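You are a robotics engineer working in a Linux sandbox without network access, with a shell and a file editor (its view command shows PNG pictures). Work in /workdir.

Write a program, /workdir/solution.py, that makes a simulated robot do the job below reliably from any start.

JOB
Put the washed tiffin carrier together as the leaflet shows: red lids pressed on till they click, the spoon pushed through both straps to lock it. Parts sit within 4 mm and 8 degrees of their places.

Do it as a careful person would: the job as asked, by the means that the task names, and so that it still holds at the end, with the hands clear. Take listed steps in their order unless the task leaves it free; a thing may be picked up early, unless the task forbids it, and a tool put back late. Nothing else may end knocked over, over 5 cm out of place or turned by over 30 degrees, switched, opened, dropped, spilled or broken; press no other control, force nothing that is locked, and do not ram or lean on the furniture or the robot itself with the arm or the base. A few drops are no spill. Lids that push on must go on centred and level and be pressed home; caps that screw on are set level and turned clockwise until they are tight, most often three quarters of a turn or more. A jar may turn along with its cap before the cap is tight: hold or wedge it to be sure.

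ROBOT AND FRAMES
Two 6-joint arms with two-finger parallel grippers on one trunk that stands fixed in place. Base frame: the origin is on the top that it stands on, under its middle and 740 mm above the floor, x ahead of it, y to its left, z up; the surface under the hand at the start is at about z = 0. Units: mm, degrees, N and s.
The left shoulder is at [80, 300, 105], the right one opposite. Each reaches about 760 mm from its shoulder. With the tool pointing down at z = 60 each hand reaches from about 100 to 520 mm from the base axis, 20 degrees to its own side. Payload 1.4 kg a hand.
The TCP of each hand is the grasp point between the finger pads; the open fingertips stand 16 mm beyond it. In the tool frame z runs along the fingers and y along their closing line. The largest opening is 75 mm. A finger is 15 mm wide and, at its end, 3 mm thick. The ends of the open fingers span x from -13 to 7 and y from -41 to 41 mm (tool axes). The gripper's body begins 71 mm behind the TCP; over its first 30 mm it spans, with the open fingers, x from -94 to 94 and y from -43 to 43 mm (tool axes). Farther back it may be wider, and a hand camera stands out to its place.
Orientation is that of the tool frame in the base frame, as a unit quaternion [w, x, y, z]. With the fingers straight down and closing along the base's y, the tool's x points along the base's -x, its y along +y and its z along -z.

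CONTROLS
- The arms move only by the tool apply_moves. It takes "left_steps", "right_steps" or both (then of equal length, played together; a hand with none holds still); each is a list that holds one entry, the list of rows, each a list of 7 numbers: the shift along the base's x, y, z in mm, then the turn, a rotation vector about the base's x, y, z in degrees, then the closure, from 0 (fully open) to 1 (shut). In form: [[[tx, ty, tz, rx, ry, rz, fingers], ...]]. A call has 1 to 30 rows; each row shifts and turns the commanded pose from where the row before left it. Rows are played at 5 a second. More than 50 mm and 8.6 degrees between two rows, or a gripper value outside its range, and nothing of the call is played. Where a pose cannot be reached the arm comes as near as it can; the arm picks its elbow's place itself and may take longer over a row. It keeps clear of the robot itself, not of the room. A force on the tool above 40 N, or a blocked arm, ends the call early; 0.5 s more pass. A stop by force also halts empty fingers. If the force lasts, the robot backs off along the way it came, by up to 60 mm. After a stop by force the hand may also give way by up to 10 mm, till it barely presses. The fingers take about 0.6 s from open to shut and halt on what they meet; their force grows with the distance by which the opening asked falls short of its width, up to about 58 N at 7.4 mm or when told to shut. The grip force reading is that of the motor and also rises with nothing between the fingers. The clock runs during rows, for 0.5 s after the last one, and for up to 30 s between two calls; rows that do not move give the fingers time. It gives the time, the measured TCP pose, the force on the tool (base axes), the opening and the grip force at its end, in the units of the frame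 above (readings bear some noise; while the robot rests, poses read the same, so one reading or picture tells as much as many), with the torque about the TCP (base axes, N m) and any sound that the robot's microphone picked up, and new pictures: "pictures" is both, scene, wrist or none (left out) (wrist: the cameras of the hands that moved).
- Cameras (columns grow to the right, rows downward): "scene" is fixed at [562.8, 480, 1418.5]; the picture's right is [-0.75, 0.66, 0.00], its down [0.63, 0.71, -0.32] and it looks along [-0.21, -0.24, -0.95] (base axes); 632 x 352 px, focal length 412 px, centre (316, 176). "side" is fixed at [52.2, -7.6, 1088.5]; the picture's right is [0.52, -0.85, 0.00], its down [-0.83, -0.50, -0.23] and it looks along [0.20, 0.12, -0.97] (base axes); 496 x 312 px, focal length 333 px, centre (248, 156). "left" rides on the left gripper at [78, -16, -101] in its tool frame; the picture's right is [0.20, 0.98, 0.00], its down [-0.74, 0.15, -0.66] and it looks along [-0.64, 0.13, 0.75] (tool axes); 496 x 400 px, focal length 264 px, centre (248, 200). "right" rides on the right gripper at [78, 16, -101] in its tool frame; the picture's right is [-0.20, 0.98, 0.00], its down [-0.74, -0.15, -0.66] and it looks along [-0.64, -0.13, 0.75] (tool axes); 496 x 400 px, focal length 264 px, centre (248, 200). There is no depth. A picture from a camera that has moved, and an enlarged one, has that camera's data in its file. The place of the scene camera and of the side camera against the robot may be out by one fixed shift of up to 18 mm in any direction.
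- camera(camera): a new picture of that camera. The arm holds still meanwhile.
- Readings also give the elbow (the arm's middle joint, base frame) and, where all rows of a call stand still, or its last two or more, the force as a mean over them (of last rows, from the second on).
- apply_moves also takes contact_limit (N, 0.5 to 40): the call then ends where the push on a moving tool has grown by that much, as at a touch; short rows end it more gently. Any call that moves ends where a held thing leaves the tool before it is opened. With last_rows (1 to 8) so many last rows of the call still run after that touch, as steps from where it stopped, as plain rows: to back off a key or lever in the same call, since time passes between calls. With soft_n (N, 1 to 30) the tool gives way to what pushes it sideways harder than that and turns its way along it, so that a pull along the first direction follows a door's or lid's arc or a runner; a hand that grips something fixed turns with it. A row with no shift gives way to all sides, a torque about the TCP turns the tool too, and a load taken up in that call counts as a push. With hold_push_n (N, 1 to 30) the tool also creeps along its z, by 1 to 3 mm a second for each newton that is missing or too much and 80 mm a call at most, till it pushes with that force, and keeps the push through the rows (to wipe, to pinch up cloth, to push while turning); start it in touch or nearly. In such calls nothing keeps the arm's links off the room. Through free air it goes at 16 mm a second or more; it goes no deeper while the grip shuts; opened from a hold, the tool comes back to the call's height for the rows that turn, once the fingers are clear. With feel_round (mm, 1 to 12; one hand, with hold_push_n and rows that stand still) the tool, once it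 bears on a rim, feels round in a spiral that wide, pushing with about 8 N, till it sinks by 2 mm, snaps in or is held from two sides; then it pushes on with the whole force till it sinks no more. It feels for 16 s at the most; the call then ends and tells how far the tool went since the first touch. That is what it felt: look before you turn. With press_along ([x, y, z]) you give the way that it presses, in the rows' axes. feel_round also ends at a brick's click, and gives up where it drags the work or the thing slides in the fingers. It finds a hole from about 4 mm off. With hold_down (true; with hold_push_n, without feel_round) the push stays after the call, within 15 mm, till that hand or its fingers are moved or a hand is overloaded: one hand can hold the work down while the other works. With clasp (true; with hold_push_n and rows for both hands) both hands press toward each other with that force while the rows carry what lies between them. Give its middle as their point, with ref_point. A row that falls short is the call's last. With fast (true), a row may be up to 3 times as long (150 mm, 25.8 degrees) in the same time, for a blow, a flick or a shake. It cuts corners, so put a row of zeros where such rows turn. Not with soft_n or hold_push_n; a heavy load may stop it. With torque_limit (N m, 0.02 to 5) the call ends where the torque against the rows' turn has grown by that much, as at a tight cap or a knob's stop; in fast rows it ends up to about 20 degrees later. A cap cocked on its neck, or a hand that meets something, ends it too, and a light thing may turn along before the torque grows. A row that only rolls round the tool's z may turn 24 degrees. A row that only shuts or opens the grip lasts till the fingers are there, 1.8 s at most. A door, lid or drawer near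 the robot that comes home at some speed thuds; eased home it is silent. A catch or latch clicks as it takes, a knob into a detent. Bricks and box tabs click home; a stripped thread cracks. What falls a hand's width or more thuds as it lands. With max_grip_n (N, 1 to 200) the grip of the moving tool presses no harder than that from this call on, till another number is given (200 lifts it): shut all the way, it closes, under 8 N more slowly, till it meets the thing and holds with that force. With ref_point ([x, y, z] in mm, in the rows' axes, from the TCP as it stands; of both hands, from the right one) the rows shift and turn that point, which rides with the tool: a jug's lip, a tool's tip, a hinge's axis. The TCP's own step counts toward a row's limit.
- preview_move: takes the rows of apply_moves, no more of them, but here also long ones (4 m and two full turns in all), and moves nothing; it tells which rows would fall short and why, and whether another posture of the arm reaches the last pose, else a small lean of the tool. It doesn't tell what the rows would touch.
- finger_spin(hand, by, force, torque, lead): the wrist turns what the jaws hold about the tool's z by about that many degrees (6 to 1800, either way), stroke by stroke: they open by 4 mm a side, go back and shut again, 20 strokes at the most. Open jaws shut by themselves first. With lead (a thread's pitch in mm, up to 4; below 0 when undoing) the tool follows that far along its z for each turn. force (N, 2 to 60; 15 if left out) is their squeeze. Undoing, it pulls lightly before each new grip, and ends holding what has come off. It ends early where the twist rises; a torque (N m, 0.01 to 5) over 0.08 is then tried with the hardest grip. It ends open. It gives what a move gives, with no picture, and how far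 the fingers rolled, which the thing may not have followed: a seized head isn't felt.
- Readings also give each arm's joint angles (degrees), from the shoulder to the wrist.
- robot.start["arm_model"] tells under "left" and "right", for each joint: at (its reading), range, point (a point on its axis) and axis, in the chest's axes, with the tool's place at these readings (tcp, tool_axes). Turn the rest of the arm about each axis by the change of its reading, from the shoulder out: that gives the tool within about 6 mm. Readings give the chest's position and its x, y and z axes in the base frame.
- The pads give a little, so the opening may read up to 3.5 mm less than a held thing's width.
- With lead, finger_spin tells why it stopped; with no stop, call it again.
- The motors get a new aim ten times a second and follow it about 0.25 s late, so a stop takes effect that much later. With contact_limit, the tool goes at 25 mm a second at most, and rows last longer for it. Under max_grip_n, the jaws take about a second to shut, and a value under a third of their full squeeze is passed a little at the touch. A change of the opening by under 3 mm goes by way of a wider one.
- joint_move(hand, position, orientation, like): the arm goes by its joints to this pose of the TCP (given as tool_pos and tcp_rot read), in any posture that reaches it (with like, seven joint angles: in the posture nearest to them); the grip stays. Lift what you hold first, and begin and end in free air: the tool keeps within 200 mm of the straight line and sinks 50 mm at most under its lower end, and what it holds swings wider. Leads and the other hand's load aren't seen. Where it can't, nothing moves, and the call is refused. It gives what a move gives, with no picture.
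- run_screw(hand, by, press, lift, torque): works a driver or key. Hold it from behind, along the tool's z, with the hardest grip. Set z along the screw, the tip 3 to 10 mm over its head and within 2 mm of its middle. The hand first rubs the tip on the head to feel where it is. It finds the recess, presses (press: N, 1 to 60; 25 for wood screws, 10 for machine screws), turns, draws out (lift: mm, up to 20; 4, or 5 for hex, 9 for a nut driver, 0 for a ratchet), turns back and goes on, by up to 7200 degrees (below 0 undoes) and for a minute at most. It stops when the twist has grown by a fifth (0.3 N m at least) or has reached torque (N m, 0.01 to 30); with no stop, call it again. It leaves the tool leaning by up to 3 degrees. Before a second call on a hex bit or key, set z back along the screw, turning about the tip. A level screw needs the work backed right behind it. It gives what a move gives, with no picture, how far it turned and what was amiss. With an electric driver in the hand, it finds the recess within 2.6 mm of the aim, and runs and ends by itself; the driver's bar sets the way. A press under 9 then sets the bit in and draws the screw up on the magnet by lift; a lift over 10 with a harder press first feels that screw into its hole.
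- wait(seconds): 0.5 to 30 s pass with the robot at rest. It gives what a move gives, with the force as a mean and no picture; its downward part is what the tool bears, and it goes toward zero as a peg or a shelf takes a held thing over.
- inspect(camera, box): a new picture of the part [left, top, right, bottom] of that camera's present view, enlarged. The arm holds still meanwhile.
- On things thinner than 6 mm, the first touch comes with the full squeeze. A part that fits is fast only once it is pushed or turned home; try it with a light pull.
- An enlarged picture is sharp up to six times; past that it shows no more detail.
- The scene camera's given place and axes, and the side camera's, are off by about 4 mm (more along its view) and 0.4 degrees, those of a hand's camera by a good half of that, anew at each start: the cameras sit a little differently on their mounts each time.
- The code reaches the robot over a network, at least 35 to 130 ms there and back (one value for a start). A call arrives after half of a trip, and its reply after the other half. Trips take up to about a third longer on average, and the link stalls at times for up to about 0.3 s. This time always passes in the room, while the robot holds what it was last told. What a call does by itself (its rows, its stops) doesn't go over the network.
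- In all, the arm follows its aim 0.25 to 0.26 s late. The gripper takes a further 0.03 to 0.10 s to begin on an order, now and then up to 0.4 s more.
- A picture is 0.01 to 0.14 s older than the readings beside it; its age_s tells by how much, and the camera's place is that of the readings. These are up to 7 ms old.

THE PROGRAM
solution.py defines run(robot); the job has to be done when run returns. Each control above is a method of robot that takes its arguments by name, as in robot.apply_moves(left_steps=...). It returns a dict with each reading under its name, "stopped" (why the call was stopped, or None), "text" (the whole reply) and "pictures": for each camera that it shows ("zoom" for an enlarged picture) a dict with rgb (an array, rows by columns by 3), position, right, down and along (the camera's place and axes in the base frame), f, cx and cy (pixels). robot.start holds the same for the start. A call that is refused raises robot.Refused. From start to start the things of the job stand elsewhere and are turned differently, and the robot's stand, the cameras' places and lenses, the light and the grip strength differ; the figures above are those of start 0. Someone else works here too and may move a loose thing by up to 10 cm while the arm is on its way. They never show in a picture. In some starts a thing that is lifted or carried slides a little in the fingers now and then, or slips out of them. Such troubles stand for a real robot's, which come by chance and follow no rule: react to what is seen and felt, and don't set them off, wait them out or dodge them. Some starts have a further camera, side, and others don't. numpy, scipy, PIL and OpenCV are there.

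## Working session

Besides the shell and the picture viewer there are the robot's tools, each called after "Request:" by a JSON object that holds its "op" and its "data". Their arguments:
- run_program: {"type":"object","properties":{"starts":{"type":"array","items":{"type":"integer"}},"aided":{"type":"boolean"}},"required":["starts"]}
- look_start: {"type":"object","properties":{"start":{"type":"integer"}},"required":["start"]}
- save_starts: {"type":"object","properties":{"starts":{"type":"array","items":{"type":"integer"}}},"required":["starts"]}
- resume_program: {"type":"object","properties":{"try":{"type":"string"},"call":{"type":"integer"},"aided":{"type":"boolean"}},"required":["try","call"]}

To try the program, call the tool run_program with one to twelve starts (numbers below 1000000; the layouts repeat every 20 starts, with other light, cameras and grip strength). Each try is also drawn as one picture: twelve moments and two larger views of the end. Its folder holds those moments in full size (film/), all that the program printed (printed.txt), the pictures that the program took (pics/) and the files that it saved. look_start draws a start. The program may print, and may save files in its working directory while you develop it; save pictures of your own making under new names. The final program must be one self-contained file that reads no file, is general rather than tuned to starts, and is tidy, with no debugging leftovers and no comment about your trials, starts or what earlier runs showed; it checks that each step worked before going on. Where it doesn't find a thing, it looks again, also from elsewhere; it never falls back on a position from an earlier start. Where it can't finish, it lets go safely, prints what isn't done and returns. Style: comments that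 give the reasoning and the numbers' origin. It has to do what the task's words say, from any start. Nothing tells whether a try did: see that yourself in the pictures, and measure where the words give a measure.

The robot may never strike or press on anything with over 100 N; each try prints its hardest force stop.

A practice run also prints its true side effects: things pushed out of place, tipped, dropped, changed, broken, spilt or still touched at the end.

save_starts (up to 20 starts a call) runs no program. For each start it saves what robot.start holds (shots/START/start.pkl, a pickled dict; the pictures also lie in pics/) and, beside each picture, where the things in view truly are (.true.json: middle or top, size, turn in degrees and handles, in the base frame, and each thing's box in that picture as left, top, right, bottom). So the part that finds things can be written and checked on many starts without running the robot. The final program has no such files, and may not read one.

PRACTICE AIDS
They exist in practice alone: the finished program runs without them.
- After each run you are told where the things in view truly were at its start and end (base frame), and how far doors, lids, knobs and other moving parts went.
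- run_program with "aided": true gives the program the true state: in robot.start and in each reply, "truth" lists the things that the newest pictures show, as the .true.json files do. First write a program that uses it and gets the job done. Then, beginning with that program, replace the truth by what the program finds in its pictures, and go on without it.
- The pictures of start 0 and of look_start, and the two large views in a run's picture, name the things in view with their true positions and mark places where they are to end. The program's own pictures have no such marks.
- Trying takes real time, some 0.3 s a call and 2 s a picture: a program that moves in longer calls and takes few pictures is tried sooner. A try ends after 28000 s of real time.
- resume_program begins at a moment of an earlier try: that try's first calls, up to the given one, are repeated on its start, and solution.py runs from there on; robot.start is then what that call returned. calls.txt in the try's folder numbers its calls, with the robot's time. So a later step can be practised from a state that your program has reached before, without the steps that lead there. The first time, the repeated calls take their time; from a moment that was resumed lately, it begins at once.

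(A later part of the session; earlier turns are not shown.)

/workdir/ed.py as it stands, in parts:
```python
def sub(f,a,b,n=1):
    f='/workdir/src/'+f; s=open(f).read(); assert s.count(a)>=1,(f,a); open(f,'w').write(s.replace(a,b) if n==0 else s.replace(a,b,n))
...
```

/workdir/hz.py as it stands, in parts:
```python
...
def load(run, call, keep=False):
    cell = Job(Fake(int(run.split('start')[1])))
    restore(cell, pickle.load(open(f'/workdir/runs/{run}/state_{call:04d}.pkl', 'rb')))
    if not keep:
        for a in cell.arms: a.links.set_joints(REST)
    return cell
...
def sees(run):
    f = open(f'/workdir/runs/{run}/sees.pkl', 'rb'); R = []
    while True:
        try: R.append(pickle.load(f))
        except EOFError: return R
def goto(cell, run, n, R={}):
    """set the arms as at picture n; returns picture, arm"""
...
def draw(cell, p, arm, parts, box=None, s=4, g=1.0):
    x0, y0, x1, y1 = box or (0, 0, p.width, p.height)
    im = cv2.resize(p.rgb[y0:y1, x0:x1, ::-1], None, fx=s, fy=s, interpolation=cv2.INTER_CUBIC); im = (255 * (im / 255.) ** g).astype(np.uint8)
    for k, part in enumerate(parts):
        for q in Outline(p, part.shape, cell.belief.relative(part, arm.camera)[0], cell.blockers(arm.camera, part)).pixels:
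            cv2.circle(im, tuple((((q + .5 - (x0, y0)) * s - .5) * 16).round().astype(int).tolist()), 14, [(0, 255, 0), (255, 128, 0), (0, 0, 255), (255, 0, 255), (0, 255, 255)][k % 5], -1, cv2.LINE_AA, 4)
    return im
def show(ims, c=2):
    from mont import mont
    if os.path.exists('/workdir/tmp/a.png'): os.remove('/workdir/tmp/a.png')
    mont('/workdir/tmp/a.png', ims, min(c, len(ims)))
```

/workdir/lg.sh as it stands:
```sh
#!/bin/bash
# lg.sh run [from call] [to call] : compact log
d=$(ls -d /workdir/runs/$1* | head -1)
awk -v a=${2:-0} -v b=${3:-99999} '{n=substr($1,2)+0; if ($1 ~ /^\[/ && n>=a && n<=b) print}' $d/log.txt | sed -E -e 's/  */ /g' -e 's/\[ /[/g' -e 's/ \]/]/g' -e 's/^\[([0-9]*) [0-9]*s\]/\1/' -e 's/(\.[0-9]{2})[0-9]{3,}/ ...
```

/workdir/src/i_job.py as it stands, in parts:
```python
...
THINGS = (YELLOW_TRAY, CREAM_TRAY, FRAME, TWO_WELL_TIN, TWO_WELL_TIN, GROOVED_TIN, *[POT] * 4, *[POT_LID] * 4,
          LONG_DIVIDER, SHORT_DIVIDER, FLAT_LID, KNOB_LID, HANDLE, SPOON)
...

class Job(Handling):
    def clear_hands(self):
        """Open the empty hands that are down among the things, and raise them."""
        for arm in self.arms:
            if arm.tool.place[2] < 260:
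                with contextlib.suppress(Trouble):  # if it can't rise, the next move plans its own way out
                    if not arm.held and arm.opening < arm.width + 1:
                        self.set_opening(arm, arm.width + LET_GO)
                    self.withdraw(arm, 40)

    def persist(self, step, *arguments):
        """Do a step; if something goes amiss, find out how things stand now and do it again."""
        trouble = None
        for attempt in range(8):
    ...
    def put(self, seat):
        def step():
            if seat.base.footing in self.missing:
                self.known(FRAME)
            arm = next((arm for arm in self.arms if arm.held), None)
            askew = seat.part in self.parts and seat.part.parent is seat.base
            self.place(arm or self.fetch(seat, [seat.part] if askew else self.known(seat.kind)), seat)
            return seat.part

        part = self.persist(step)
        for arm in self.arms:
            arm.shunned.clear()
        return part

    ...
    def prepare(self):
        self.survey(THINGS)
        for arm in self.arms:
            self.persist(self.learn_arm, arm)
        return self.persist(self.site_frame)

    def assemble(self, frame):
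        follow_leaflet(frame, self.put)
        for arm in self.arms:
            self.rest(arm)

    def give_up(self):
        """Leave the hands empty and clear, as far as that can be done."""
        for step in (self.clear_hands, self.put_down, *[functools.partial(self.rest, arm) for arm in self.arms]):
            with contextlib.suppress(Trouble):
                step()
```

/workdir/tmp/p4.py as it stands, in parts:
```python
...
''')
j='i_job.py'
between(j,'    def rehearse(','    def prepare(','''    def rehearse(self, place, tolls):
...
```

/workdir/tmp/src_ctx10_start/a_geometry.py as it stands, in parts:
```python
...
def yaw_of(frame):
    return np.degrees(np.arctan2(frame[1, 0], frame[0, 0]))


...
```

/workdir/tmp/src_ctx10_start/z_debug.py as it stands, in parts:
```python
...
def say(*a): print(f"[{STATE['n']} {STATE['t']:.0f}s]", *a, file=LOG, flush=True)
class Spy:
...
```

```bash
cd /workdir && cat > src/j_run.py <<'EOF'


def run(robot):
    job = Job(robot)
    try:
        job.assemble(job.prepare())
        print("The tiffin carrier is put together and locked.")
    except (Trouble, Missing, robot.Refused) as reason:
        job.give_up()
        print(f"Not done, because {reason}. Still to be put in: {', '.join(kind.name for kind in job.undone) or 'nothing'}.")
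EOF
python3 - <<'EOF'
from ed import *
sub('i_job.py', '''class Job(Handling):
''', '''class Job(Handling):
    def __init__(self, robot):
        super().__init__(robot)
        self.undone = list(THINGS[3:])

''')
sub('i_job.py', '''        part = self.persist(step)
''', '''        part = self.persist(step)
        self.undone.remove(seat.kind)
''')
EOF
cat > e9.py <<'EOF'
_run = run
def run(robot):
    try: _run(Spy(robot))
    except Exception: say(traceback.format_exc()); print(traceback.format_exc()[-300:])
EOF
./build.sh e9.py; (python3 mock.py 3 7 8 | grep -v watch & python3 mock.py 12 16 19 | grep -v watch; wait)
```

```text
2797 solution.py
   move frame right 0.3 [210. 140.   0.] 120.0 4
   move long divider right 0.0 [330. -80.   4.] 0.0 0
3 DONE calls 778 pics 188 robot s 1026 cpu 32
   move spoon right 0.0 [ 212.14 -131.3    11.  ] 130.0 0
7 DONE calls 771 pics 188 robot s 1027 cpu 33
   move long divider right 0.0 [ 130. -100.    0.] 0.0 0
   move short divider right 0.0 [ 130. -100.    0.] 0.0 0
   move pot right 0.0 [370. -40.   4.] 0.0 0
   move pot right 0.0 [370. -40.   4.] 0.0 0
   move handle right 0.0 [390. -60.   4.] 0.0 0
8 DONE calls 879 pics 212 robot s 1109 cpu 32
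   move long divider right 0.0 [190. 120.   0.] 0.0 0
   move short divider right 0.0 [190. 120.   0.] 0.0 0
   move red lid right 0.0 [350. -20.   4.] 0.0 0
   move red lid right 0.0 [350. -20.   4.] 0.0 0
   move handle right 0.0 [390. -40.   4.] 0.0 0
   move spoon right 0.0 [292.14  21.7   11.  ] 130.0 1
12 DONE calls 897 pics 216 robot s 1175 cpu 33
   move pot right 0.0 [150.  60.   0.] 0.0 0
   move spoon right 0.0 [ 212.14 -131.3    11.  ] 130.0 0
16 DONE calls 803 pics 194 robot s 1054 cpu 34
   move spoon right 0.0 [ 212.14 -131.3    11.  ] 130.0 0
19 DONE calls 771 pics 188 robot s 1043 cpu 34
```

Request:
{"op": "run_program", "data": {"starts": [43,47,59,48,52,41,44,50,54,56], "aided": true}}

```text
start 43: the program ran to its end; ended at 1470 s after 1345 calls; force stops 0; side effects: tiffin inner is still touched; picture: runs/027_start43/film.png
truly, at the start (base frame, mm): tiffin frame middle [229.0, 152.0, 92.0], turned 3.0 degrees; two-well tin middle [290.0, 330.0, 28.0], turned -50.0 degrees; pickle pot middle [579.0, -146.0, 15.0], turned -58.0 degrees; pickle pot middle [586.0, -272.0, 15.0], turned 15.0 degrees; two-well tin middle [290.0, 490.0, 28.0], turned -50.0 degrees; pickle pot middle [57.0, -89.0, 15.0], turned 162.0 degrees; pickle pot middle [494.0, -279.0, 19.0], turned 7.0 degrees; deep grooved tin middle [450.0, 330.0, 33.0], turned -50.0 degrees; long divider middle [495.0, -180.0, 18.0], turned -90.0 degrees; short divider middle [445.0, -180.0, 18.0], turned -90.0 degrees; flat inner lid middle [468.0, -25.0, 11.0], turned -90.0 degrees; black-knobbed lid middle [450.0, 490.0, 15.0], turned -90.0 degrees; carrying handle middle [336.0, -362.0, 28.0], turned 169.0 degrees; locking spoon middle [235.0, -90.0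, 14.0], turned -90.0 degrees; pickle pot lid middle [475.0, 125.0, 5.0], turned 172.0 degrees; pickle pot lid middle [319.0, 24.0, 9.0], turned 104.0 degrees
truly, at the end (base frame, mm): tiffin frame middle [167.0, 159.0, 92.0], turned -61.0 degrees; two-well tin middle [168.0, 159.0, 28.0], turned -61.0 degrees; pickle pot middle [579.0, -146.0, 15.0], turned -58.0 degrees; pickle pot middle [586.0, -272.0, 15.0], turned 15.0 degrees; two-well tin middle [290.0, 490.0, 28.0], turned -50.0 degrees; pickle pot middle [195.0, 174.0, 23.0], turned 42.0 degrees; pickle pot middle [143.0, 145.0, 23.0], turned -77.0 degrees; deep grooved tin middle [168.0, 159.0, 76.0], turned -61.0 degrees; long divider middle [168.0, 159.0, 66.0], turned -61.0 degrees; short divider middle [168.0, 158.0, 66.0], turned -151.0 degrees; flat inner lid middle [303.0, -300.0, 258.0], turned -153.0 degrees; black-knobbed lid middle [450.0, 490.0, 15.0], turned -90.0 degrees; carrying handle middle [336.0, -362.0, 28.0], turned 169.0 degrees; locking spoon middle [235.0, -90.0, 14.0], turned -90.0 degrees; pickle pot lid middle [195.0, 174.0, 36.0], turned -129.0 degrees; pickle pot lid middle [319.0, 24.0, 9.0], turned 104.0 degrees
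Not done, because the flat lid isn't seen in the hand. Still to be put in: two-well tin, pot, pot, red lid, red lid, flat lid, knobbed lid, handle, spoon.

start 47: the program ran to its end; ended at 1608 s after 1263 calls; force stops 0; side effects: none; picture: runs/027_start47/film.png
truly, at the start (base frame, mm): tiffin frame middle [282.0, 1.0, 92.0], turned -89.0 degrees; two-well tin middle [240.0, 180.0, 28.0], turned -50.0 degrees; pickle pot middle [130.0, -42.0, 15.0], turned 19.0 degrees; pickle pot middle [245.0, -213.0, 19.0], turned -90.0 degrees; two-well tin middle [240.0, 340.0, 28.0], turned -50.0 degrees; pickle pot middle [89.0, -147.0, 15.0], turned 17.0 degrees; pickle pot middle [569.0, -273.0, 15.0], turned -119.0 degrees; deep grooved tin middle [400.0, 180.0, 33.0], turned -50.0 degrees; long divider middle [445.0, -330.0, 18.0], turned -90.0 degrees; short divider middle [395.0, -330.0, 18.0], turned -90.0 degrees; flat inner lid middle [418.0, -175.0, 11.0], turned -90.0 degrees; black-knobbed lid middle [400.0, 340.0, 15.0], turned -90.0 degrees; carrying handle middle [352.0, -522.0, 28.0], turned -177.0 degrees; locking spoon middle [185.0, -240.0, 14.0], turned -90.0 degrees; pickle pot lid middle [261.0, -135.0, 9.0], turned -22.0 degrees; pickle pot lid middle [1.0, -139.0, 5.0], turned -10.0 degrees
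truly, at the end (base frame, mm): tiffin frame middle [218.0, 57.0, 92.0], turned -91.0 degrees; two-well tin middle [217.0, 56.0, 28.0], turned -91.0 degrees; two-well tin middle [216.0, 54.0, 124.0], turned -91.0 degrees; pickle pot middle [189.0, 55.0, 119.0], turned -114.0 degrees; deep grooved tin middle [217.0, 54.0, 76.0], turned -91.0 degrees; black-knobbed lid middle [406.0, 384.0, 15.0], turned -95.0 degrees; carrying handle middle [352.0, -522.0, 28.0], turned -177.0 degrees; locking spoon middle [183.0, -183.0, 14.0], turned -68.0 degrees; pickle pot lid middle [246.0, 53.0, 132.0], turned -138.0 degrees; pickle pot lid middle [311.0, -221.0, 9.0], turned 38.0 degrees
Not done, because the frame isn't found. Still to be put in: red lid, knobbed lid, handle, spoon.

start 59: the program ran to its end; ended at 1600 s after 1137 calls; force stops 0; side effects: tiffin cap0 is still touched; picture: runs/027_start59/film.png
truly, at the start (base frame, mm): tiffin frame middle [300.0, 0.0, 92.0], turned -90.0 degrees; two-well tin middle [240.0, 180.0, 28.0], turned -50.0 degrees; pickle pot middle [130.0, -162.0, 15.0], turned 180.0 degrees; pickle pot middle [267.0, -139.0, 19.0], turned 32.0 degrees; two-well tin middle [240.0, 340.0, 28.0], turned -50.0 degrees; pickle pot middle [344.0, -381.0, 19.0], turned 77.0 degrees; pickle pot middle [251.0, -428.0, 19.0], turned 177.0 degrees; deep grooved tin middle [400.0, 180.0, 33.0], turned -50.0 degrees; long divider middle [445.0, -330.0, 18.0], turned -90.0 degrees; short divider middle [395.0, -330.0, 18.0], turned -90.0 degrees; flat inner lid middle [378.0, -186.0, 11.0], turned -167.0 degrees; black-knobbed lid middle [400.0, 340.0, 15.0], turned -90.0 degrees; carrying handle middle [234.0,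 -522.0, 28.0], turned 9.0 degrees; locking spoon middle [185.0, -240.0, 14.0], turned -90.0 degrees; pickle pot lid middle [449.0, -441.0, 9.0], turned -153.0 degrees; pickle pot lid middle [549.0, -306.0, 5.0], turned 96.0 degrees
truly, at the end (base frame, mm): tiffin frame middle [236.0, 65.0, 92.0], turned -132.0 degrees; two-well tin middle [235.0, 66.0, 28.0], turned -132.0 degrees; pickle pot middle [214.0, 84.0, 119.0], turned -145.0 degrees; two-well tin middle [235.0, 66.0, 124.0], turned -132.0 degrees; pickle pot middle [257.0, 45.0, 118.0], turned 119.0 degrees; deep grooved tin middle [235.0, 66.0, 76.0], turned -132.0 degrees; black-knobbed lid middle [400.0, 365.0, 15.0], turned -94.0 degrees; carrying handle middle [234.0, -522.0, 28.0], turned 9.0 degrees; locking spoon middle [154.0, -220.0, 14.0], turned -60.0 degrees; pickle pot lid middle [287.0, -298.0, 274.0], turned -157.0 degrees; pickle pot lid middle [257.0, 45.0, 132.0], turned -48.0 degrees; cream tray middle [294.0, -192.0, 8.0], turned -61.0 degrees
Not done, because the frame isn't found. Still to be put in: red lid, knobbed lid, handle, spoon.

start 48: the program ran to its end; ended at 1203 s after 1003 calls; force stops 0; side effects: none; picture: runs/027_start48/film.png
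truly, at the start (base frame, mm): tiffin frame middle [315.0, 132.0, 92.0], turned -91.0 degrees; two-well tin middle [290.0, 330.0, 28.0], turned -50.0 degrees; pickle pot middle [147.0, 191.0, 15.0], turned -38.0 degrees; pickle pot middle [330.0, -313.0, 19.0], turned 71.0 degrees; two-well tin middle [290.0, 490.0, 28.0], turned -50.0 degrees; pickle pot middle [109.0, 49.0, 15.0], turned 4.0 degrees; pickle pot middle [433.0, -293.0, 19.0], turned -48.0 degrees; deep grooved tin middle [450.0, 330.0, 33.0], turned -50.0 degrees; long divider middle [495.0, -200.0, 18.0], turned -90.0 degrees; short divider middle [445.0, -200.0, 18.0], turned -90.0 degrees; flat inner lid middle [468.0, -45.0, 11.0], turned -90.0 degrees; black-knobbed lid middle [450.0, 490.0, 15.0], turned -90.0 degrees; carrying handle middle [239.0, -371.0, 28.0], turned -174.0 degrees; locking spoon middle [235.0, -110.0, 14.0], turned -90.0 degrees; pickle pot lid middle [476.0, 113.0, 5.0], turned -109.0 degrees; pickle pot lid middle [193.0, 98.0, 5.0], turned 133.0 degrees
truly, at the end (base frame, mm): tiffin frame middle [316.0, 132.0, 92.0], turned -91.0 degrees; two-well tin middle [357.0, -76.0, 28.0], turned 31.0 degrees; pickle pot middle [330.0, -313.0, 19.0], turned 71.0 degrees; two-well tin middle [315.0, 132.0, 28.0], turned -92.0 degrees; pickle pot middle [342.0, -51.0, 23.0], turned 84.0 degrees; deep grooved tin middle [315.0, 132.0, 76.0], turned -92.0 degrees; flat inner lid middle [317.0, 132.0, 87.0], turned -37.0 degrees; black-knobbed lid middle [450.0, 490.0, 15.0], turned -90.0 degrees; carrying handle middle [239.0, -371.0, 28.0], turned -174.0 degrees; locking spoon middle [235.0, -111.0, 14.0], turned -90.0 degrees; pickle pot lid middle [193.0, 98.0, 5.0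], turned 133.0 degrees; pickle pot lid middle [383.0, -188.0, 9.0], turned -66.0 degrees
Not done, because the pot isn't where it was. Still to be put in: pot, pot, red lid, red lid, knobbed lid, handle, spoon.

start 52: the program ran to its end; ended at 1099 s after 809 calls; force stops 0; side effects: none; picture: runs/027_start52/film.png
truly, at the start (base frame, mm): tiffin frame middle [392.0, 146.0, 92.0], turned -180.0 degrees; two-well tin middle [290.0, 330.0, 28.0], turned -50.0 degrees; pickle pot middle [83.0, -89.0, 15.0], turned 23.0 degrees; pickle pot middle [158.0, -221.0, 15.0], turned 171.0 degrees; two-well tin middle [290.0, 490.0, 28.0], turned -50.0 degrees; pickle pot middle [243.0, -288.0, 19.0], turned 18.0 degrees; pickle pot middle [376.0, -190.0, 19.0], turned -107.0 degrees; deep grooved tin middle [450.0, 330.0, 33.0], turned -50.0 degrees; long divider middle [495.0, -180.0, 18.0], turned -90.0 degrees; short divider middle [445.0, -180.0, 18.0], turned -90.0 degrees; flat inner lid middle [468.0, -25.0, 11.0], turned -90.0 degrees; black-knobbed lid middle [450.0, 490.0, 15.0], turned -90.0 degrees; carrying handle middle [369.0, -364.0, 28.0], turned -11.0 degrees; locking spoon middle [235.0, -90.0, 14.0], turned -90.0 degrees; pickle pot lid middle [120.0, 123.0, 5.0], turned 32.0 degrees; pickle pot lid middle [308.0, -61.0, 9.0], turned 67.0 degrees
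truly, at the end (base frame, mm): tiffin frame middle [288.0, 141.0, 92.0], turned -90.0 degrees; two-well tin middle [290.0, 330.0, 28.0], turned -50.0 degrees; pickle pot middle [158.0, -221.0, 15.0], turned 171.0 degrees; two-well tin middle [288.0, 140.0, 28.0], turned -90.0 degrees; pickle pot middle [243.0, -288.0, 19.0], turned 18.0 degrees; deep grooved tin middle [288.0, 140.0, 76.0], turned -90.0 degrees; long divider middle [128.0, 90.0, 2.0], turned 180.0 degrees; short divider middle [445.0, -180.0, 18.0], turned -90.0 degrees; flat inner lid middle [468.0, -25.0, 11.0], turned -90.0 degrees; black-knobbed lid middle [450.0, 490.0, 15.0], turned -90.0 degrees; carrying handle middle [369.0, -364.0, 28.0], turned -11.0 degrees; locking spoon middle [235.0, -90.0, 14.0], turned -90.0 degrees; pickle pot lid middle [592.0, -187.0, 5.0], turned -4.0 degrees; pickle pot lid middle [397.0, -275.0, 9.0], turned 73.0 degrees
Not done, because the long divider isn't where it was. Still to be put in: two-well tin, pot, pot, red lid, red lid, long divider, short divider, flat lid, knobbed lid, handle, spoon.

start 41: the program ran to its end; ended at 1830 s after 1576 calls; force stops 0; side effects: none; picture: runs/027_start41/film.png
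truly, at the start (base frame, mm): tiffin frame middle [350.0, 150.0, 92.0], turned -90.0 degrees; two-well tin middle [290.0, 330.0, 28.0], turned -50.0 degrees; pickle pot middle [246.0, 113.0, 15.0], turned 122.0 degrees; pickle pot middle [72.0, 89.0, 15.0], turned -161.0 degrees; two-well tin middle [290.0, 490.0, 28.0], turned -50.0 degrees; pickle pot middle [295.0, -141.0, 19.0], turned -90.0 degrees; pickle pot middle [212.0, -373.0, 15.0], turned 88.0 degrees; deep grooved tin middle [450.0, 330.0, 33.0], turned -50.0 degrees; long divider middle [495.0, -180.0, 18.0], turned -90.0 degrees; short divider middle [445.0, -180.0, 18.0], turned -90.0 degrees; flat inner lid middle [629.0, -222.0, 7.0], turned 123.0 degrees; black-knobbed lid middle [450.0, 490.0, 15.0], turned -90.0 degrees; carrying handle middle [340.0, -287.0, 32.0], turned 0.0 degrees; locking spoon middle [235.0, -90.0, 14.0], turned -90.0 degrees; pickle pot lid middle [368.0, 15.0, 9.0], turned -90.0 degrees; pickle pot lid middle [161.0, 118.0, 5.0], turned -108.0 degrees
truly, at the end (base frame, mm): tiffin frame middle [315.0, 169.0, 92.0], turned -99.0 degrees; two-well tin middle [316.0, 171.0, 124.0], turned -98.0 degrees; pickle pot middle [286.0, 172.0, 23.0], turned -80.0 degrees; pickle pot middle [345.0, 167.0, 119.0], turned 4.0 degrees; two-well tin middle [316.0, 169.0, 28.0], turned -98.0 degrees; pickle pot middle [346.0, 164.0, 23.0], turned -91.0 degrees; deep grooved tin middle [316.0, 170.0, 76.0], turned -99.0 degrees; long divider middle [316.0, 170.0, 66.0], turned 81.0 degrees; short divider middle [317.0, 170.0, 66.0], turned 171.0 degrees; flat inner lid middle [318.0, 169.0, 87.0], turned 99.0 degrees; black-knobbed lid middle [315.0, 170.0, 152.0], turned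 -141.0 degrees; carrying handle middle [316.0, 170.0, 191.0], turned 82.0 degrees; locking spoon middle [311.0, 151.0, 167.0], turned -99.0 degrees; pickle pot lid middle [286.0, 172.0, 36.0], turned 15.0 degrees; pickle pot lid middle [346.0, 164.0, 36.0], turned -13.0 degrees; pickle pot lid middle [345.0, 167.0, 132.0], turned -8.0 degrees
The tiffin carrier is put together and locked.

start 44: the program ran to its end; ended at 1655 s after 1383 calls; force stops 0; side effects: none; picture: runs/027_start44/film.png
truly, at the start (base frame, mm): tiffin frame middle [300.0, 0.0, 92.0], turned -90.0 degrees; two-well tin middle [240.0, 181.0, 28.0], turned -51.0 degrees; pickle pot middle [124.0, -17.0, 15.0], turned 125.0 degrees; pickle pot middle [258.0, -282.0, 19.0], turned -154.0 degrees; two-well tin middle [244.0, 341.0, 28.0], turned -51.0 degrees; pickle pot middle [544.0, -345.0, 15.0], turned 94.0 degrees; pickle pot middle [24.0, -173.0, 15.0], turned -139.0 degrees; deep grooved tin middle [400.0, 178.0, 33.0], turned -51.0 degrees; long divider middle [445.0, -330.0, 18.0], turned -90.0 degrees; short divider middle [395.0, -330.0, 18.0], turned -90.0 degrees; flat inner lid middle [418.0, -175.0, 11.0], turned -90.0 degrees; black-knobbed lid middle [404.0, 338.0, 15.0], turned -91.0 degrees; carrying handle middle [290.0, -437.0, 32.0], turned 0.0 degrees; locking spoon middle [185.0, -240.0, 14.0], turned -90.0 degrees; pickle pot lid middle [265.0, -121.0, 9.0], turned -69.0 degrees; pickle pot lid middle [318.0, -213.0, 9.0], turned -90.0 degrees
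truly, at the end (base frame, mm): tiffin frame middle [301.0, 9.0, 92.0], turned -87.0 degrees; two-well tin middle [301.0, 9.0, 28.0], turned -87.0 degrees; pickle pot middle [271.0, 9.0, 23.0], turned 99.0 degrees; two-well tin middle [300.0, 10.0, 124.0], turned -87.0 degrees; pickle pot middle [330.0, 12.0, 23.0], turned 105.0 degrees; pickle pot middle [271.0, 7.0, 118.0], turned -93.0 degrees; deep grooved tin middle [301.0, 9.0, 76.0], turned -87.0 degrees; flat inner lid middle [303.0, 9.0, 87.0], turned -106.0 degrees; black-knobbed lid middle [300.0, 9.0, 152.0], turned -143.0 degrees; carrying handle middle [301.0, 10.0, 191.0], turned 93.0 degrees; locking spoon middle [299.0, 23.0, 167.0], turned 93.0 degrees; pickle pot lid middle [330.0, 12.0, 132.0], turned -142.0 degrees; pickle pot lid middle [271.0, 9.0, 36.0], turned -93.0 degrees; pickle pot lid middle [271.0, 7.0, 132.0], turned -16.0 degrees; pickle pot lid middle [330.0, 12.0, 36.0], turned 178.0 degrees
The tiffin carrier is put together and locked.

start 50: the program ran to its end; ended at 362 s after 282 calls; force stops 0; side effects: none; picture: runs/027_start50/film.png
truly, at the start (base frame, mm): tiffin frame middle [350.0, 150.0, 92.0], turned -90.0 degrees; two-well tin middle [290.0, 330.0, 28.0], turned -50.0 degrees; pickle pot middle [366.0, -134.0, 19.0], turned -12.0 degrees; pickle pot middle [204.0, 133.0, 15.0], turned -44.0 degrees; two-well tin middle [290.0, 490.0, 28.0], turned -50.0 degrees; pickle pot middle [62.0, -159.0, 15.0], turned 35.0 degrees; pickle pot middle [295.0, -219.0, 19.0], turned -90.0 degrees; deep grooved tin middle [450.0, 330.0, 33.0], turned -50.0 degrees; long divider middle [495.0, -180.0, 18.0], turned -90.0 degrees; short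 divider middle [445.0, -180.0, 18.0], turned -90.0 degrees; flat inner lid middle [468.0, -25.0, 11.0], turned -90.0 degrees; black-knobbed lid middle [450.0, 490.0, 15.0], turned -90.0 degrees; carrying handle middle [340.0, -287.0, 32.0], turned 0.0 degrees; locking spoon middle [235.0, -90.0, 14.0], turned -90.0 degrees; pickle pot lid middle [648.0, -118.0, 5.0], turned -14.0 degrees; pickle pot lid middle [314.0, -6.0, 9.0], turned -163.0 degrees
truly, at the end (base frame, mm): tiffin frame middle [350.0, 150.0, 92.0], turned -90.0 degrees; two-well tin middle [290.0, 330.0, 28.0], turned -50.0 degrees; pickle pot middle [366.0, -134.0, 19.0], turned -12.0 degrees; pickle pot middle [381.0, 149.0, 23.0], turned -51.0 degrees; two-well tin middle [351.0, 149.0, 28.0], turned -90.0 degrees; pickle pot middle [62.0, -159.0, 15.0], turned 35.0 degrees; pickle pot middle [295.0, -219.0, 19.0], turned -90.0 degrees; deep grooved tin middle [450.0, 330.0, 33.0], turned -50.0 degrees; long divider middle [495.0, -180.0, 18.0], turned -90.0 degrees; short divider middle [445.0, -180.0, 18.0], turned -90.0 degrees; flat inner lid middle [468.0, -25.0, 11.0], turned -90.0 degrees; black-knobbed lid middle [450.0, 490.0, 15.0], turned -90.0 degrees; carrying handle middle [340.0, -287.0, 32.0], turned 0.0 degrees; locking spoon middle [235.0, -90.0, 14.0], turned -90.0 degrees; pickle pot lid middle [648.0, -118.0, 5.0], turned -14.0 degrees; pickle pot lid middle [314.0, -6.0, 9.0], turned -163.0 degrees
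Not done, because the fingers met something on their way to the pot. Still to be put in: two-well tin, deep tin, pot, pot, pot, red lid, red lid, red lid, red lid, long divider, short divider, flat lid, knobbed lid, handle, spoon.

start 54: the program ran to its end; ended at 2257 s after 1777 calls; force stops 0; side effects: none; picture: runs/027_start54/film.png
truly, at the start (base frame, mm): tiffin frame middle [337.0, 147.0, 92.0], turned -93.0 degrees; two-well tin middle [290.0, 330.0, 28.0], turned -50.0 degrees; pickle pot middle [475.0, 155.0, 15.0], turned -89.0 degrees; pickle pot middle [337.0, -274.0, 19.0], turned -160.0 degrees; two-well tin middle [290.0, 490.0, 28.0], turned -50.0 degrees; pickle pot middle [575.0, -196.0, 15.0], turned -145.0 degrees; pickle pot middle [258.0, -271.0, 19.0], turned -55.0 degrees; deep grooved tin middle [450.0, 330.0, 33.0], turned -50.0 degrees; long divider middle [495.0, -180.0, 18.0], turned -90.0 degrees; short divider middle [445.0, -180.0, 18.0], turned -90.0 degrees; flat inner lid middle [468.0, -25.0, 11.0], turned -90.0 degrees; black-knobbed lid middle [450.0, 490.0, 15.0], turned -90.0 degrees; carrying handle middle [144.0, -80.0, 28.0], turned 61.0 degrees; locking spoon middle [235.0, -90.0, 14.0], turned -90.0 degrees; pickle pot lid middle [102.0, 125.0, 5.0], turned 166.0 degrees; pickle pot lid middle [360.0, -144.0, 9.0], turned 118.0 degrees
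truly, at the end (base frame, mm): tiffin frame middle [338.0, 154.0, 92.0], turned -93.0 degrees; two-well tin middle [339.0, 153.0, 124.0], turned -94.0 degrees; two-well tin middle [338.0, 153.0, 28.0], turned -94.0 degrees; deep grooved tin middle [337.0, 154.0, 76.0], turned -93.0 degrees; black-knobbed lid middle [340.0, 154.0, 152.0], turned -147.0 degrees; carrying handle middle [339.0, 155.0, 191.0], turned 87.0 degrees; locking spoon middle [336.0, 141.0, 167.0], turned -93.0 degrees
Not done, because the spoon isn't found. Still to be put in: spoon.

start 56: the program ran to its end; ended at 1583 s after 1285 calls; force stops 0; side effects: none; picture: runs/027_start56/film.png
truly, at the start (base frame, mm): tiffin frame middle [300.0, 0.0, 92.0], turned -90.0 degrees; two-well tin middle [240.0, 180.0, 28.0], turned -50.0 degrees; pickle pot middle [12.0, -161.0, 15.0], turned -106.0 degrees; pickle pot middle [615.0, -311.0, 15.0], turned -67.0 degrees; two-well tin middle [215.0, 368.0, 29.0], turned 84.0 degrees; pickle pot middle [246.0, -329.0, 19.0], turned 64.0 degrees; pickle pot middle [347.0, -302.0, 19.0], turned 173.0 degrees; deep grooved tin middle [400.0, 180.0, 33.0], turned -50.0 degrees; long divider middle [445.0, -330.0, 18.0], turned -90.0 degrees; short divider middle [395.0, -330.0, 18.0], turned -90.0 degrees; flat inner lid middle [418.0, -175.0, 11.0], turned -90.0 degrees; black-knobbed lid middle [400.0, 340.0, 15.0], turned -90.0 degrees; carrying handle middle [290.0, -437.0, 32.0], turned 0.0 degrees; locking spoon middle [185.0, -240.0, 14.0], turned -90.0 degrees; pickle pot lid middle [429.0, -51.0, 5.0], turned 165.0 degrees; pickle pot lid middle [441.0, 41.0, 5.0], turned -2.0 degrees
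truly, at the end (base frame, mm): tiffin frame middle [295.0, 1.0, 92.0], turned -90.0 degrees; two-well tin middle [296.0, 1.0, 124.0], turned -90.0 degrees; pickle pot middle [267.0, -1.0, 119.0], turned -160.0 degrees; two-well tin middle [296.0, 1.0, 28.0], turned -90.0 degrees; pickle pot middle [326.0, 1.0, 119.0], turned 11.0 degrees; pickle pot middle [267.0, 0.0, 23.0], turned 177.0 degrees; deep grooved tin middle [297.0, 0.0, 76.0], turned -90.0 degrees; flat inner lid middle [298.0, 1.0, 87.0], turned -131.0 degrees; black-knobbed lid middle [297.0, 1.0, 152.0], turned -143.0 degrees; carrying handle middle [296.0, 0.0, 191.0], turned -89.0 degrees; locking spoon middle [293.0, 13.0, 167.0], turned 91.0 degrees; pickle pot lid middle [326.0, 2.0, 132.0], turned 111.0 degrees; pickle pot lid middle [326.0, 2.0, 36.0], turned -79.0 degrees; pickle pot lid middle [267.0, 0.0, 36.0], turned 174.0 degrees
The tiffin carrier is put together and locked.
```

```bash
cd /workdir; for d in runs/027*; do echo "== $d"; grep -E "TROUBLE|reply" $d/log.txt | grep -v "'heard': 'snap'" | cut -c1-170 | head -24; done
```

```text
== runs/027_start41
[402 511s] TROUBLE the right hand doesn't get to where it is sent
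[406 514s] TROUBLE the long divider sits badly in the hand
[769 936s] TROUBLE the left hand doesn't get to where it is sent
[962 1108s] TROUBLE the two-well tin doesn't go into its place
[1480 1713s] TROUBLE the spoon sticks on its way in
== runs/027_start43
[100 127s] TROUBLE the frame isn't where it was
[626 729s] TROUBLE the long divider sticks on its way in
[665 775s] TROUBLE the long divider sticks on its way in
[750 871s] TROUBLE the long divider doesn't sit right
[866 999s] TROUBLE the long divider sticks on its way in
[1224 1343s] TROUBLE the short divider has slid too far in the hand
[1324 1449s] TROUBLE the flat lid isn't seen in the hand
[1328 1452s] TROUBLE the flat lid isn't seen in the hand
[1331 1455s] TROUBLE the flat lid isn't seen in the hand
[1334 1457s] TROUBLE the flat lid isn't seen in the hand
[1336 1459s] TROUBLE the flat lid isn't seen in the hand
[1338 1460s] TROUBLE the flat lid isn't seen in the hand
[1340 1461s] TROUBLE the flat lid isn't seen in the hand
[1342 1463s] TROUBLE the flat lid isn't seen in the hand
== runs/027_start44
[390 522s] TROUBLE the deep tin doesn't sit right
[816 1007s] TROUBLE the two-well tin has slid too far in the hand
== runs/027_start47
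[845 1092s]   reply {'heard': 'thud'}
[845 1092s] TROUBLE the red lid isn't where it was
[855 1108s] TROUBLE the red lid isn't where it was
[865 1126s] TROUBLE the red lid isn't where it was
[875 1144s] TROUBLE the red lid isn't where it was
[955 1258s] TROUBLE the frame isn't where it was
== runs/027_start48
[417 514s] TROUBLE the long divider sits badly in the hand
[420 517s] TROUBLE the long divider sits badly in the hand
[860 1025s] TROUBLE the pot doesn't sit right
[884 1056s] TROUBLE the pot isn't seen in the hand
[925 1108s] TROUBLE the pot isn't where it was
[944 1130s] TROUBLE the pot isn't where it was
[957 1146s] TROUBLE the pot isn't where it was
[971 1162s] TROUBLE the pot isn't where it was
[985 1179s] TROUBLE the pot isn't where it was
[999 1195s] TROUBLE the pot isn't where it was
== runs/027_start50
[178 238s]   reply {'left hand out of reach, approached as far as the arm can': "row 2 (row 2: the arm would meet the robot's body; short by 4.0 mm and 0.0 degrees)"}
[178 238s] TROUBLE the fingers met something on their way to the pot
[191 254s]   reply {'left hand out of reach, approached as far as the arm can': "row 2 (row 2: the arm would meet the robot's body; short by 4.0 mm and 0.0 degrees)"}
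[191 254s] TROUBLE the fingers met something on their way to the pot
[204 268s]   reply {'left hand out of reach, approached as far as the arm can': "row 1 (row 1: the arm would meet the robot's body; short by 5.0 mm and 0.0 degrees)"}
[204 268s] TROUBLE the fingers met something on their way to the pot
[217 281s]   reply {'left hand out of reach, approached as far as the arm can': "row 1 (row 1: the arm would meet the robot's body; short by 5.0 mm and 1.0 degrees)"}
[217 281s] TROUBLE the fingers met something on their way to the pot
[232 299s]   reply {'left hand out of reach, approached as far as the arm can': "row 2 (row 2: the arm would meet the robot's body; short by 5.0 mm and 0.0 degrees)"}
[232 299s] TROUBLE the fingers met something on their way to the pot
[251 322s]   reply {'left hand out of reach, approached as far as the arm can': "row 1 (row 1: the arm would meet the robot's body; short by 6.0 mm and 0.0 degrees)"}
[251 322s] TROUBLE the fingers met something on their way to the pot
[265 339s]   reply {'left hand out of reach, approached as far as the arm can': "row 2 (row 2: the arm would meet the robot's body; short by 5.0 mm and 0.0 degrees)"}
[265 339s] TROUBLE the fingers met something on their way to the pot
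[278 353s]   reply {'left hand out of reach, approached as far as the arm can': "row 2 (row 2: the arm would meet the robot's body; short by 5.0 mm and 0.0 degrees)"}
[278 353s] TROUBLE the fingers met something on their way to the pot
== runs/027_start52
[482 620s] TROUBLE the long divider isn't where it was
[493 639s] TROUBLE the long divider isn't where it was
[505 660s] TROUBLE the long divider isn't where it was
[516 679s] TROUBLE the long divider isn't where it was
[552 741s] TROUBLE the long divider isn't where it was
[563 760s] TROUBLE the long divider isn't where it was
[582 787s] TROUBLE the long divider isn't where it was
[805 1090s] TROUBLE the long divider isn't where it was
== runs/027_start54
[853 1066s] TROUBLE the pot doesn't sit right
[1356 1669s] TROUBLE the spoon sticks on its way in
[1442 1770s] TROUBLE the spoon doesn't sit right
[1453 1782s] TROUBLE the spoon isn't where it was
== runs/027_start56
[1008 1257s] TROUBLE the right hand doesn't get to where it is sent
[1044 1293s] TROUBLE the right hand doesn't get to where it is sent
== runs/027_start59
[780 1046s]   reply {'heard': 'thud'}
[780 1046s] TROUBLE the red lid isn't where it was
[856 1164s] TROUBLE the frame isn't where it was
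```

```bash
cd /workdir && W=150 ./lg.sh 027_start47 790 900 | head -70; grep -n "" runs/027_start47/calls.txt | sed -n '836,848p' | cut -c1-250
```

```text
793 see 793 two-well tin: OK 0.82/2/335 0.83/1/333 [0.5 0.7 -0.6 0.2 -0.2 -0.4] sd [1.1 1.1 0.9]
793 see 793 pot: OK 0.92/4/171 [0.4 -0.3 0.5 0. -0.1 -0.1] sd [0.5 0.5 0.4]
793 see 793 pot: OK 0.95/3/100 [0.9 -0.3 0.3 -0. -0. 0.] sd [0.9 0.6 0.5]
793 see 793 frame: OK 0.78/3/215 [-0.2 -1.1 -0.2 -0. -0. 0.1] sd [0.4 0.7 0.3]
793 way 13 0 4.89
796 see 796 red lid: OK 0.90/1/110 [0. 0.2 -0.1 0.2 0. -0.1] sd [0.2 0.8 0.3]
796 see 796 two-well tin: OK 0.80/3/206 0.80/1/204 [0.5 0.4 0.1 0. -0.1 -0.4] sd [0.7 0.8 0.6]
796 see 796 pot: OK 0.95/4/172 [0.2 -0.4 0. 0.2 -0.2 0.] sd [0.4 0.4 0.3]
796 see 796 pot: OK 0.81/2/36 [0.3 -0.4 0. -0. 0.1 0.] sd [0.6 0.3 0.4]
796 see 796 frame: OK 0.86/3/153 [-0.3 -0.4 -0. 0.1 0.1 0.2] sd [0.3 0.6 0.3]
797 glide r z=187.6 miss [-3.5 0.4 -0.9] 0.3 F [-2. -6. -4.] 
798 glide r z=187.6 miss [-1.4 0.7 0.2] 0.4 F [1. 2. 1.] 
799 glide r z=164.1 miss [0.3 1.1 1.7] 1.0 F [3. 5. 3.] 
800 glide r z=140.6 miss [-0.7 0.9 1.3] 0.5 F [2. 6. 2.] 
802 see 802 red lid: OK 0.91/4/109 [-0.2 -0. -0.2 0.4 0.1 0.1] sd [0.2 0.7 0.3]
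802 see 802 two-well tin: OK 0.82/3/292 0.82/2/293 [0.8 0.5 0.3 -0.3 -0.2 -0.1] sd [0.8 0.8 0.7]
802 see 802 pot: OK 0.94/0/93 [-0.1 -0.1 0.1 -0. 0. 0.] sd [0.5 0.3 0.4]
802 see 802 pot: OK 0.83/4/87 [0. 0. -0.5 0.1 0. 0.] sd [0.3 0.3 0.3]
802 see 802 frame: OK 0.84/2/194 [-0.1 -0.2 0.2 0. 0.1 -0.] sd [0.3 0.4 0.2]
803 glide r z=138.5 miss [-0.6 -0.4 -0.1] 0.6 F [-3. -5. -3.] 
804 glide r z=138.5 miss [-0.5 0.1 0.7] 0.2 F [1. 1. -1.] 
805 glide r z=138.5 miss [-0. 0.5 1.] 0.2 F [2. 6. 2.] 
806 glide r z=138.5 miss [0.1 -0.3 1.2] 0.3 F [-2. -2. -3.] 
807 glide r z=138.5 miss [-0.1 -0.2 0.9] 0.3 F [-1. -1. -2.] 
808 glide r z=136.4 miss [-0.2 -0.2 -1.] 0.3 F [-1. -1. -1.] 
809 glide r z=134.2 miss [0.2 -1.7 -1.5] 0.5 F [-3. -4. -3.] 
810 glide r z=132.1 miss [-0.1 0.3 -0.9] 0.4 F [2. 5. 4.] 
811 glide r z=129.9 miss [-1.9 0.3 -2.6] 0.8 F [1. 4. 7.] 
812 glide r z=127.8 miss [-3.9 0.9 -3.4] 1.2 F [0. 4. 5.] 
813 reply {'heard': 'snap'}
813 glide r z=125.6 miss [0.6 -1.5 -0.1] 0.6 F [-2. -5. -1.] 
814 glide r z=123.5 miss [-1.6 0.6 -1.7] 0.6 F [-1. 5. 8.] 
820 glide r z=173.4 miss [-3.7 0. 0.1] 0.8 F [-3. -5. -3.] 
821 glide r z=203.4 miss [-1.8 -0.4 0.4] 0.6 F [-2. -6. -4.] 
821 truth pickle pot lid [314.0, 0.0, 132.0] -136.0 1 [127.0, 138.0] belief [311.85 0.16 127.49] -114.3
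821 PUT red lid cpu 100 MB 249
821 fetch red lid right lack 0.0 seat [-0.73 -0.18] [187.72 -441.5 4.] tilt 30.0 [-4.5 0. 19.86]
821 PICK right red lid
825 see 825 red lid: OK 0.96/3/129 [1.4 -2.1 0.3 -0.2 -0. 0.] sd [1.4 1.5 0.8]
826 glide r z=83.8 miss [-0.3 -0.8 2.2] 0.8 F [-2. 2. -2.] 
827 glide r z=69.1 miss [-0.8 -0.2 1.2] 0.8 F [1. -2. 2.] 
828 glide r z=54.4 miss [-1.1 1. -0.1] 0.8 F [1. 0. 2.] 
829 glide r z=39.6 miss [-1. 0.6 0.8] 0.3 F [1. 0. 2.] 
831 see 831 red lid: OK 0.93/0/128 [0.1 -0.4 -0. -0.1 -0. 0.] sd [0.8 0.6 0.7]
832 glide r z=39.6 miss [-1.3 0.2 -0.2] 0.7 F [1. -3. 2.] 
833 glide r z=39.6 miss [-0.8 0.7 -0.2] 0.8 F [1. -2. 1.] 
834 glide r z=39.6 miss [-0.7 1. 0.2] 0.3 F [-1. 3. -2.] 
835 glide r z=39.6 miss [-1. 0.8 -1.4] 1.0 F [0. -4. 2.] 
836 glide r z=39.6 miss [-0.9 0. 0.3] 0.4 F [-1. 1. -1.] 
837 glide r z=26.8 miss [0.2 -0.5 -0.2] 0.4 F [0. 0. 2.] 
838 glide r z=23.8 miss [0.7 -0.9 0.6] 0.3 F [1. -3. 2.] 
839 glide r z=23.8 miss [-0.1 0.6 -0.1] 0.2 F [-0. 2. -2.] 
841 glide r z=53.9 miss [-0.8 1.8 -0.8] 0.7 F [2. -0. -5.] 
842 glide r z=83.9 miss [-1.2 0.4 0.5] 0.8 F [0. -1. -6.] 
842 width 52.6
842 PLACE right red lid
844 see 844 red lid: OK 0.88/3/121 [-0.5 0.9 -0.6 0.7 -0.7 -0.] sd [1.6 0.6 1.1]
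844 way 23 0 1.76
845 reply {'heard': 'thud'}
845 TROUBLE the red lid isn't where it was
847 glide r z=256.7 miss [-3.2 1.5 1.3] 0.5 F [-4. 1. -3.] 
851 found red lid [327. 90. 0.] 0 0.86
851 fetch red lid left lack 3.09 seat [-0.73 -0.17] [327.43 89.74 0.] tilt 46.0 [3.24 5.61 18.65]
851 move red lid left 0.0 [210. 160. 4.] 0.0 0
851 PICK left red lid
855 see 855 red lid: NO 0.20/17/130 0.24/6/122 [-0.1 -17.7 1. 0.2 0.1 0.] sd [1.9 1.9 1.3]
855 TROUBLE the red lid isn't where it was
857 glide l z=114.4 miss [-1.5 -0.8 1.] 0.7 F [-1. -0. -2.] 
861 found red lid [308. 95. 4.] 0 0.72
861 fetch red lid left lack 3.09 seat [-0.73 -0.17] [307.81 94.83 4.] tilt 46.0 [3.24 5.61 18.65]
836:836 1072.4 s apply_moves
837:837 1073.5 s apply_moves
838:838 1074.3 s apply_moves
839:839 1075.1 s apply_moves
840:840 1080.9 s apply_moves
841:841 1082.3 s apply_moves
842:842 1083.8 s apply_moves
843:843 1084.8 s wait
844:844 1085.0 s camera
845:845 1092.0 s apply_moves
846:846 1093.2 s apply_moves
847:847 1094.6 s apply_moves
848:848 1099.0 s apply_moves
```

View /workdir/runs/027_start47/film.png

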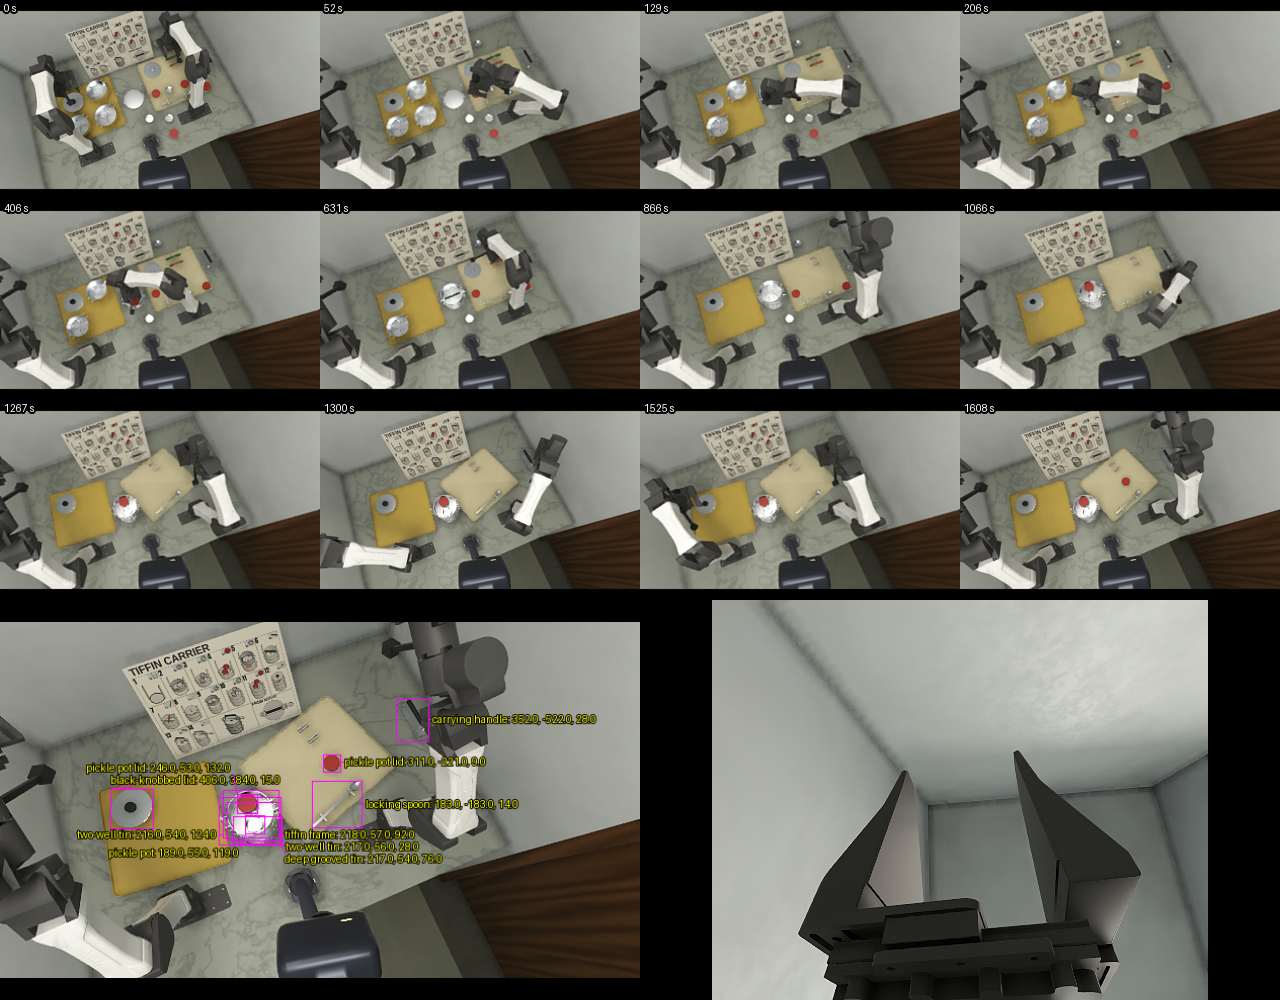

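```bash
cd /workdir && W=150 ./lg.sh 027_start59 750 782 | grep -E "fetch|see|width|reply"; python3 - <<'EOF'
from hz import *
ims = []
for run, st, ns in (('027_start47', 821, (825, 831, 844)), ('027_start59', None, None)):
    if st is None:
        R = sees(run); ns = [r['n'] for r in R if r['kind'] == 'red lid' and 750 < r['n'] < 780][-3:]; st = max(int(f[-8:-4]) for f in glob.glob(f'/workdir/runs/{run}/state_*') if int(f[-8:-4]) <= ns[0])
    cell = load(run, st, True); print([(t.place, yaw_of(t.pose)) for t in cell.trays])
    for n in ns:
        p, arm = goto(cell, run, n); ims.append(draw(cell, p, arm, [cell.trays[1]], s=1.3))
show(ims, 3)
EOF
```

```text
751 reply {'heard': 'snap'}
759 fetch red lid right lack 0.0 seat [-0.84 -0.02] [449.44 -442.52 4.] tilt 20.00 [-3.08 0. 19.93]
764 see 764 red lid: OK 0.97/1/129 [0.5 -1.5 -0.4 -0.2 0.2 -0.] sd [1.7 1.7 0.9]
770 see 770 red lid: OK 0.96/2/128 [0.6 -0.4 0. -0.2 -0.1 -0.] sd [0.8 0.6 0.7]
777 width 53.2
779 see 779 red lid: OK 0.94/8/118 [0.7 0.9 -0.2 -1. -0.3 2.4] sd [1.7 0.6 0.9]
780 reply {'heard': 'thud'}
[(array([319.28, 262.09,   0.  ]), np.float64(0.03408816578644366)), (array([ 319.92, -280.42,    0.  ]), np.float64(0.09469752854754789))]
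[(array([328.32, 259.94,   0.  ]), np.float64(89.97544220090502)), (array([ 316.09, -278.48,    0.  ]), np.float64(0.24508115136821057))]
```

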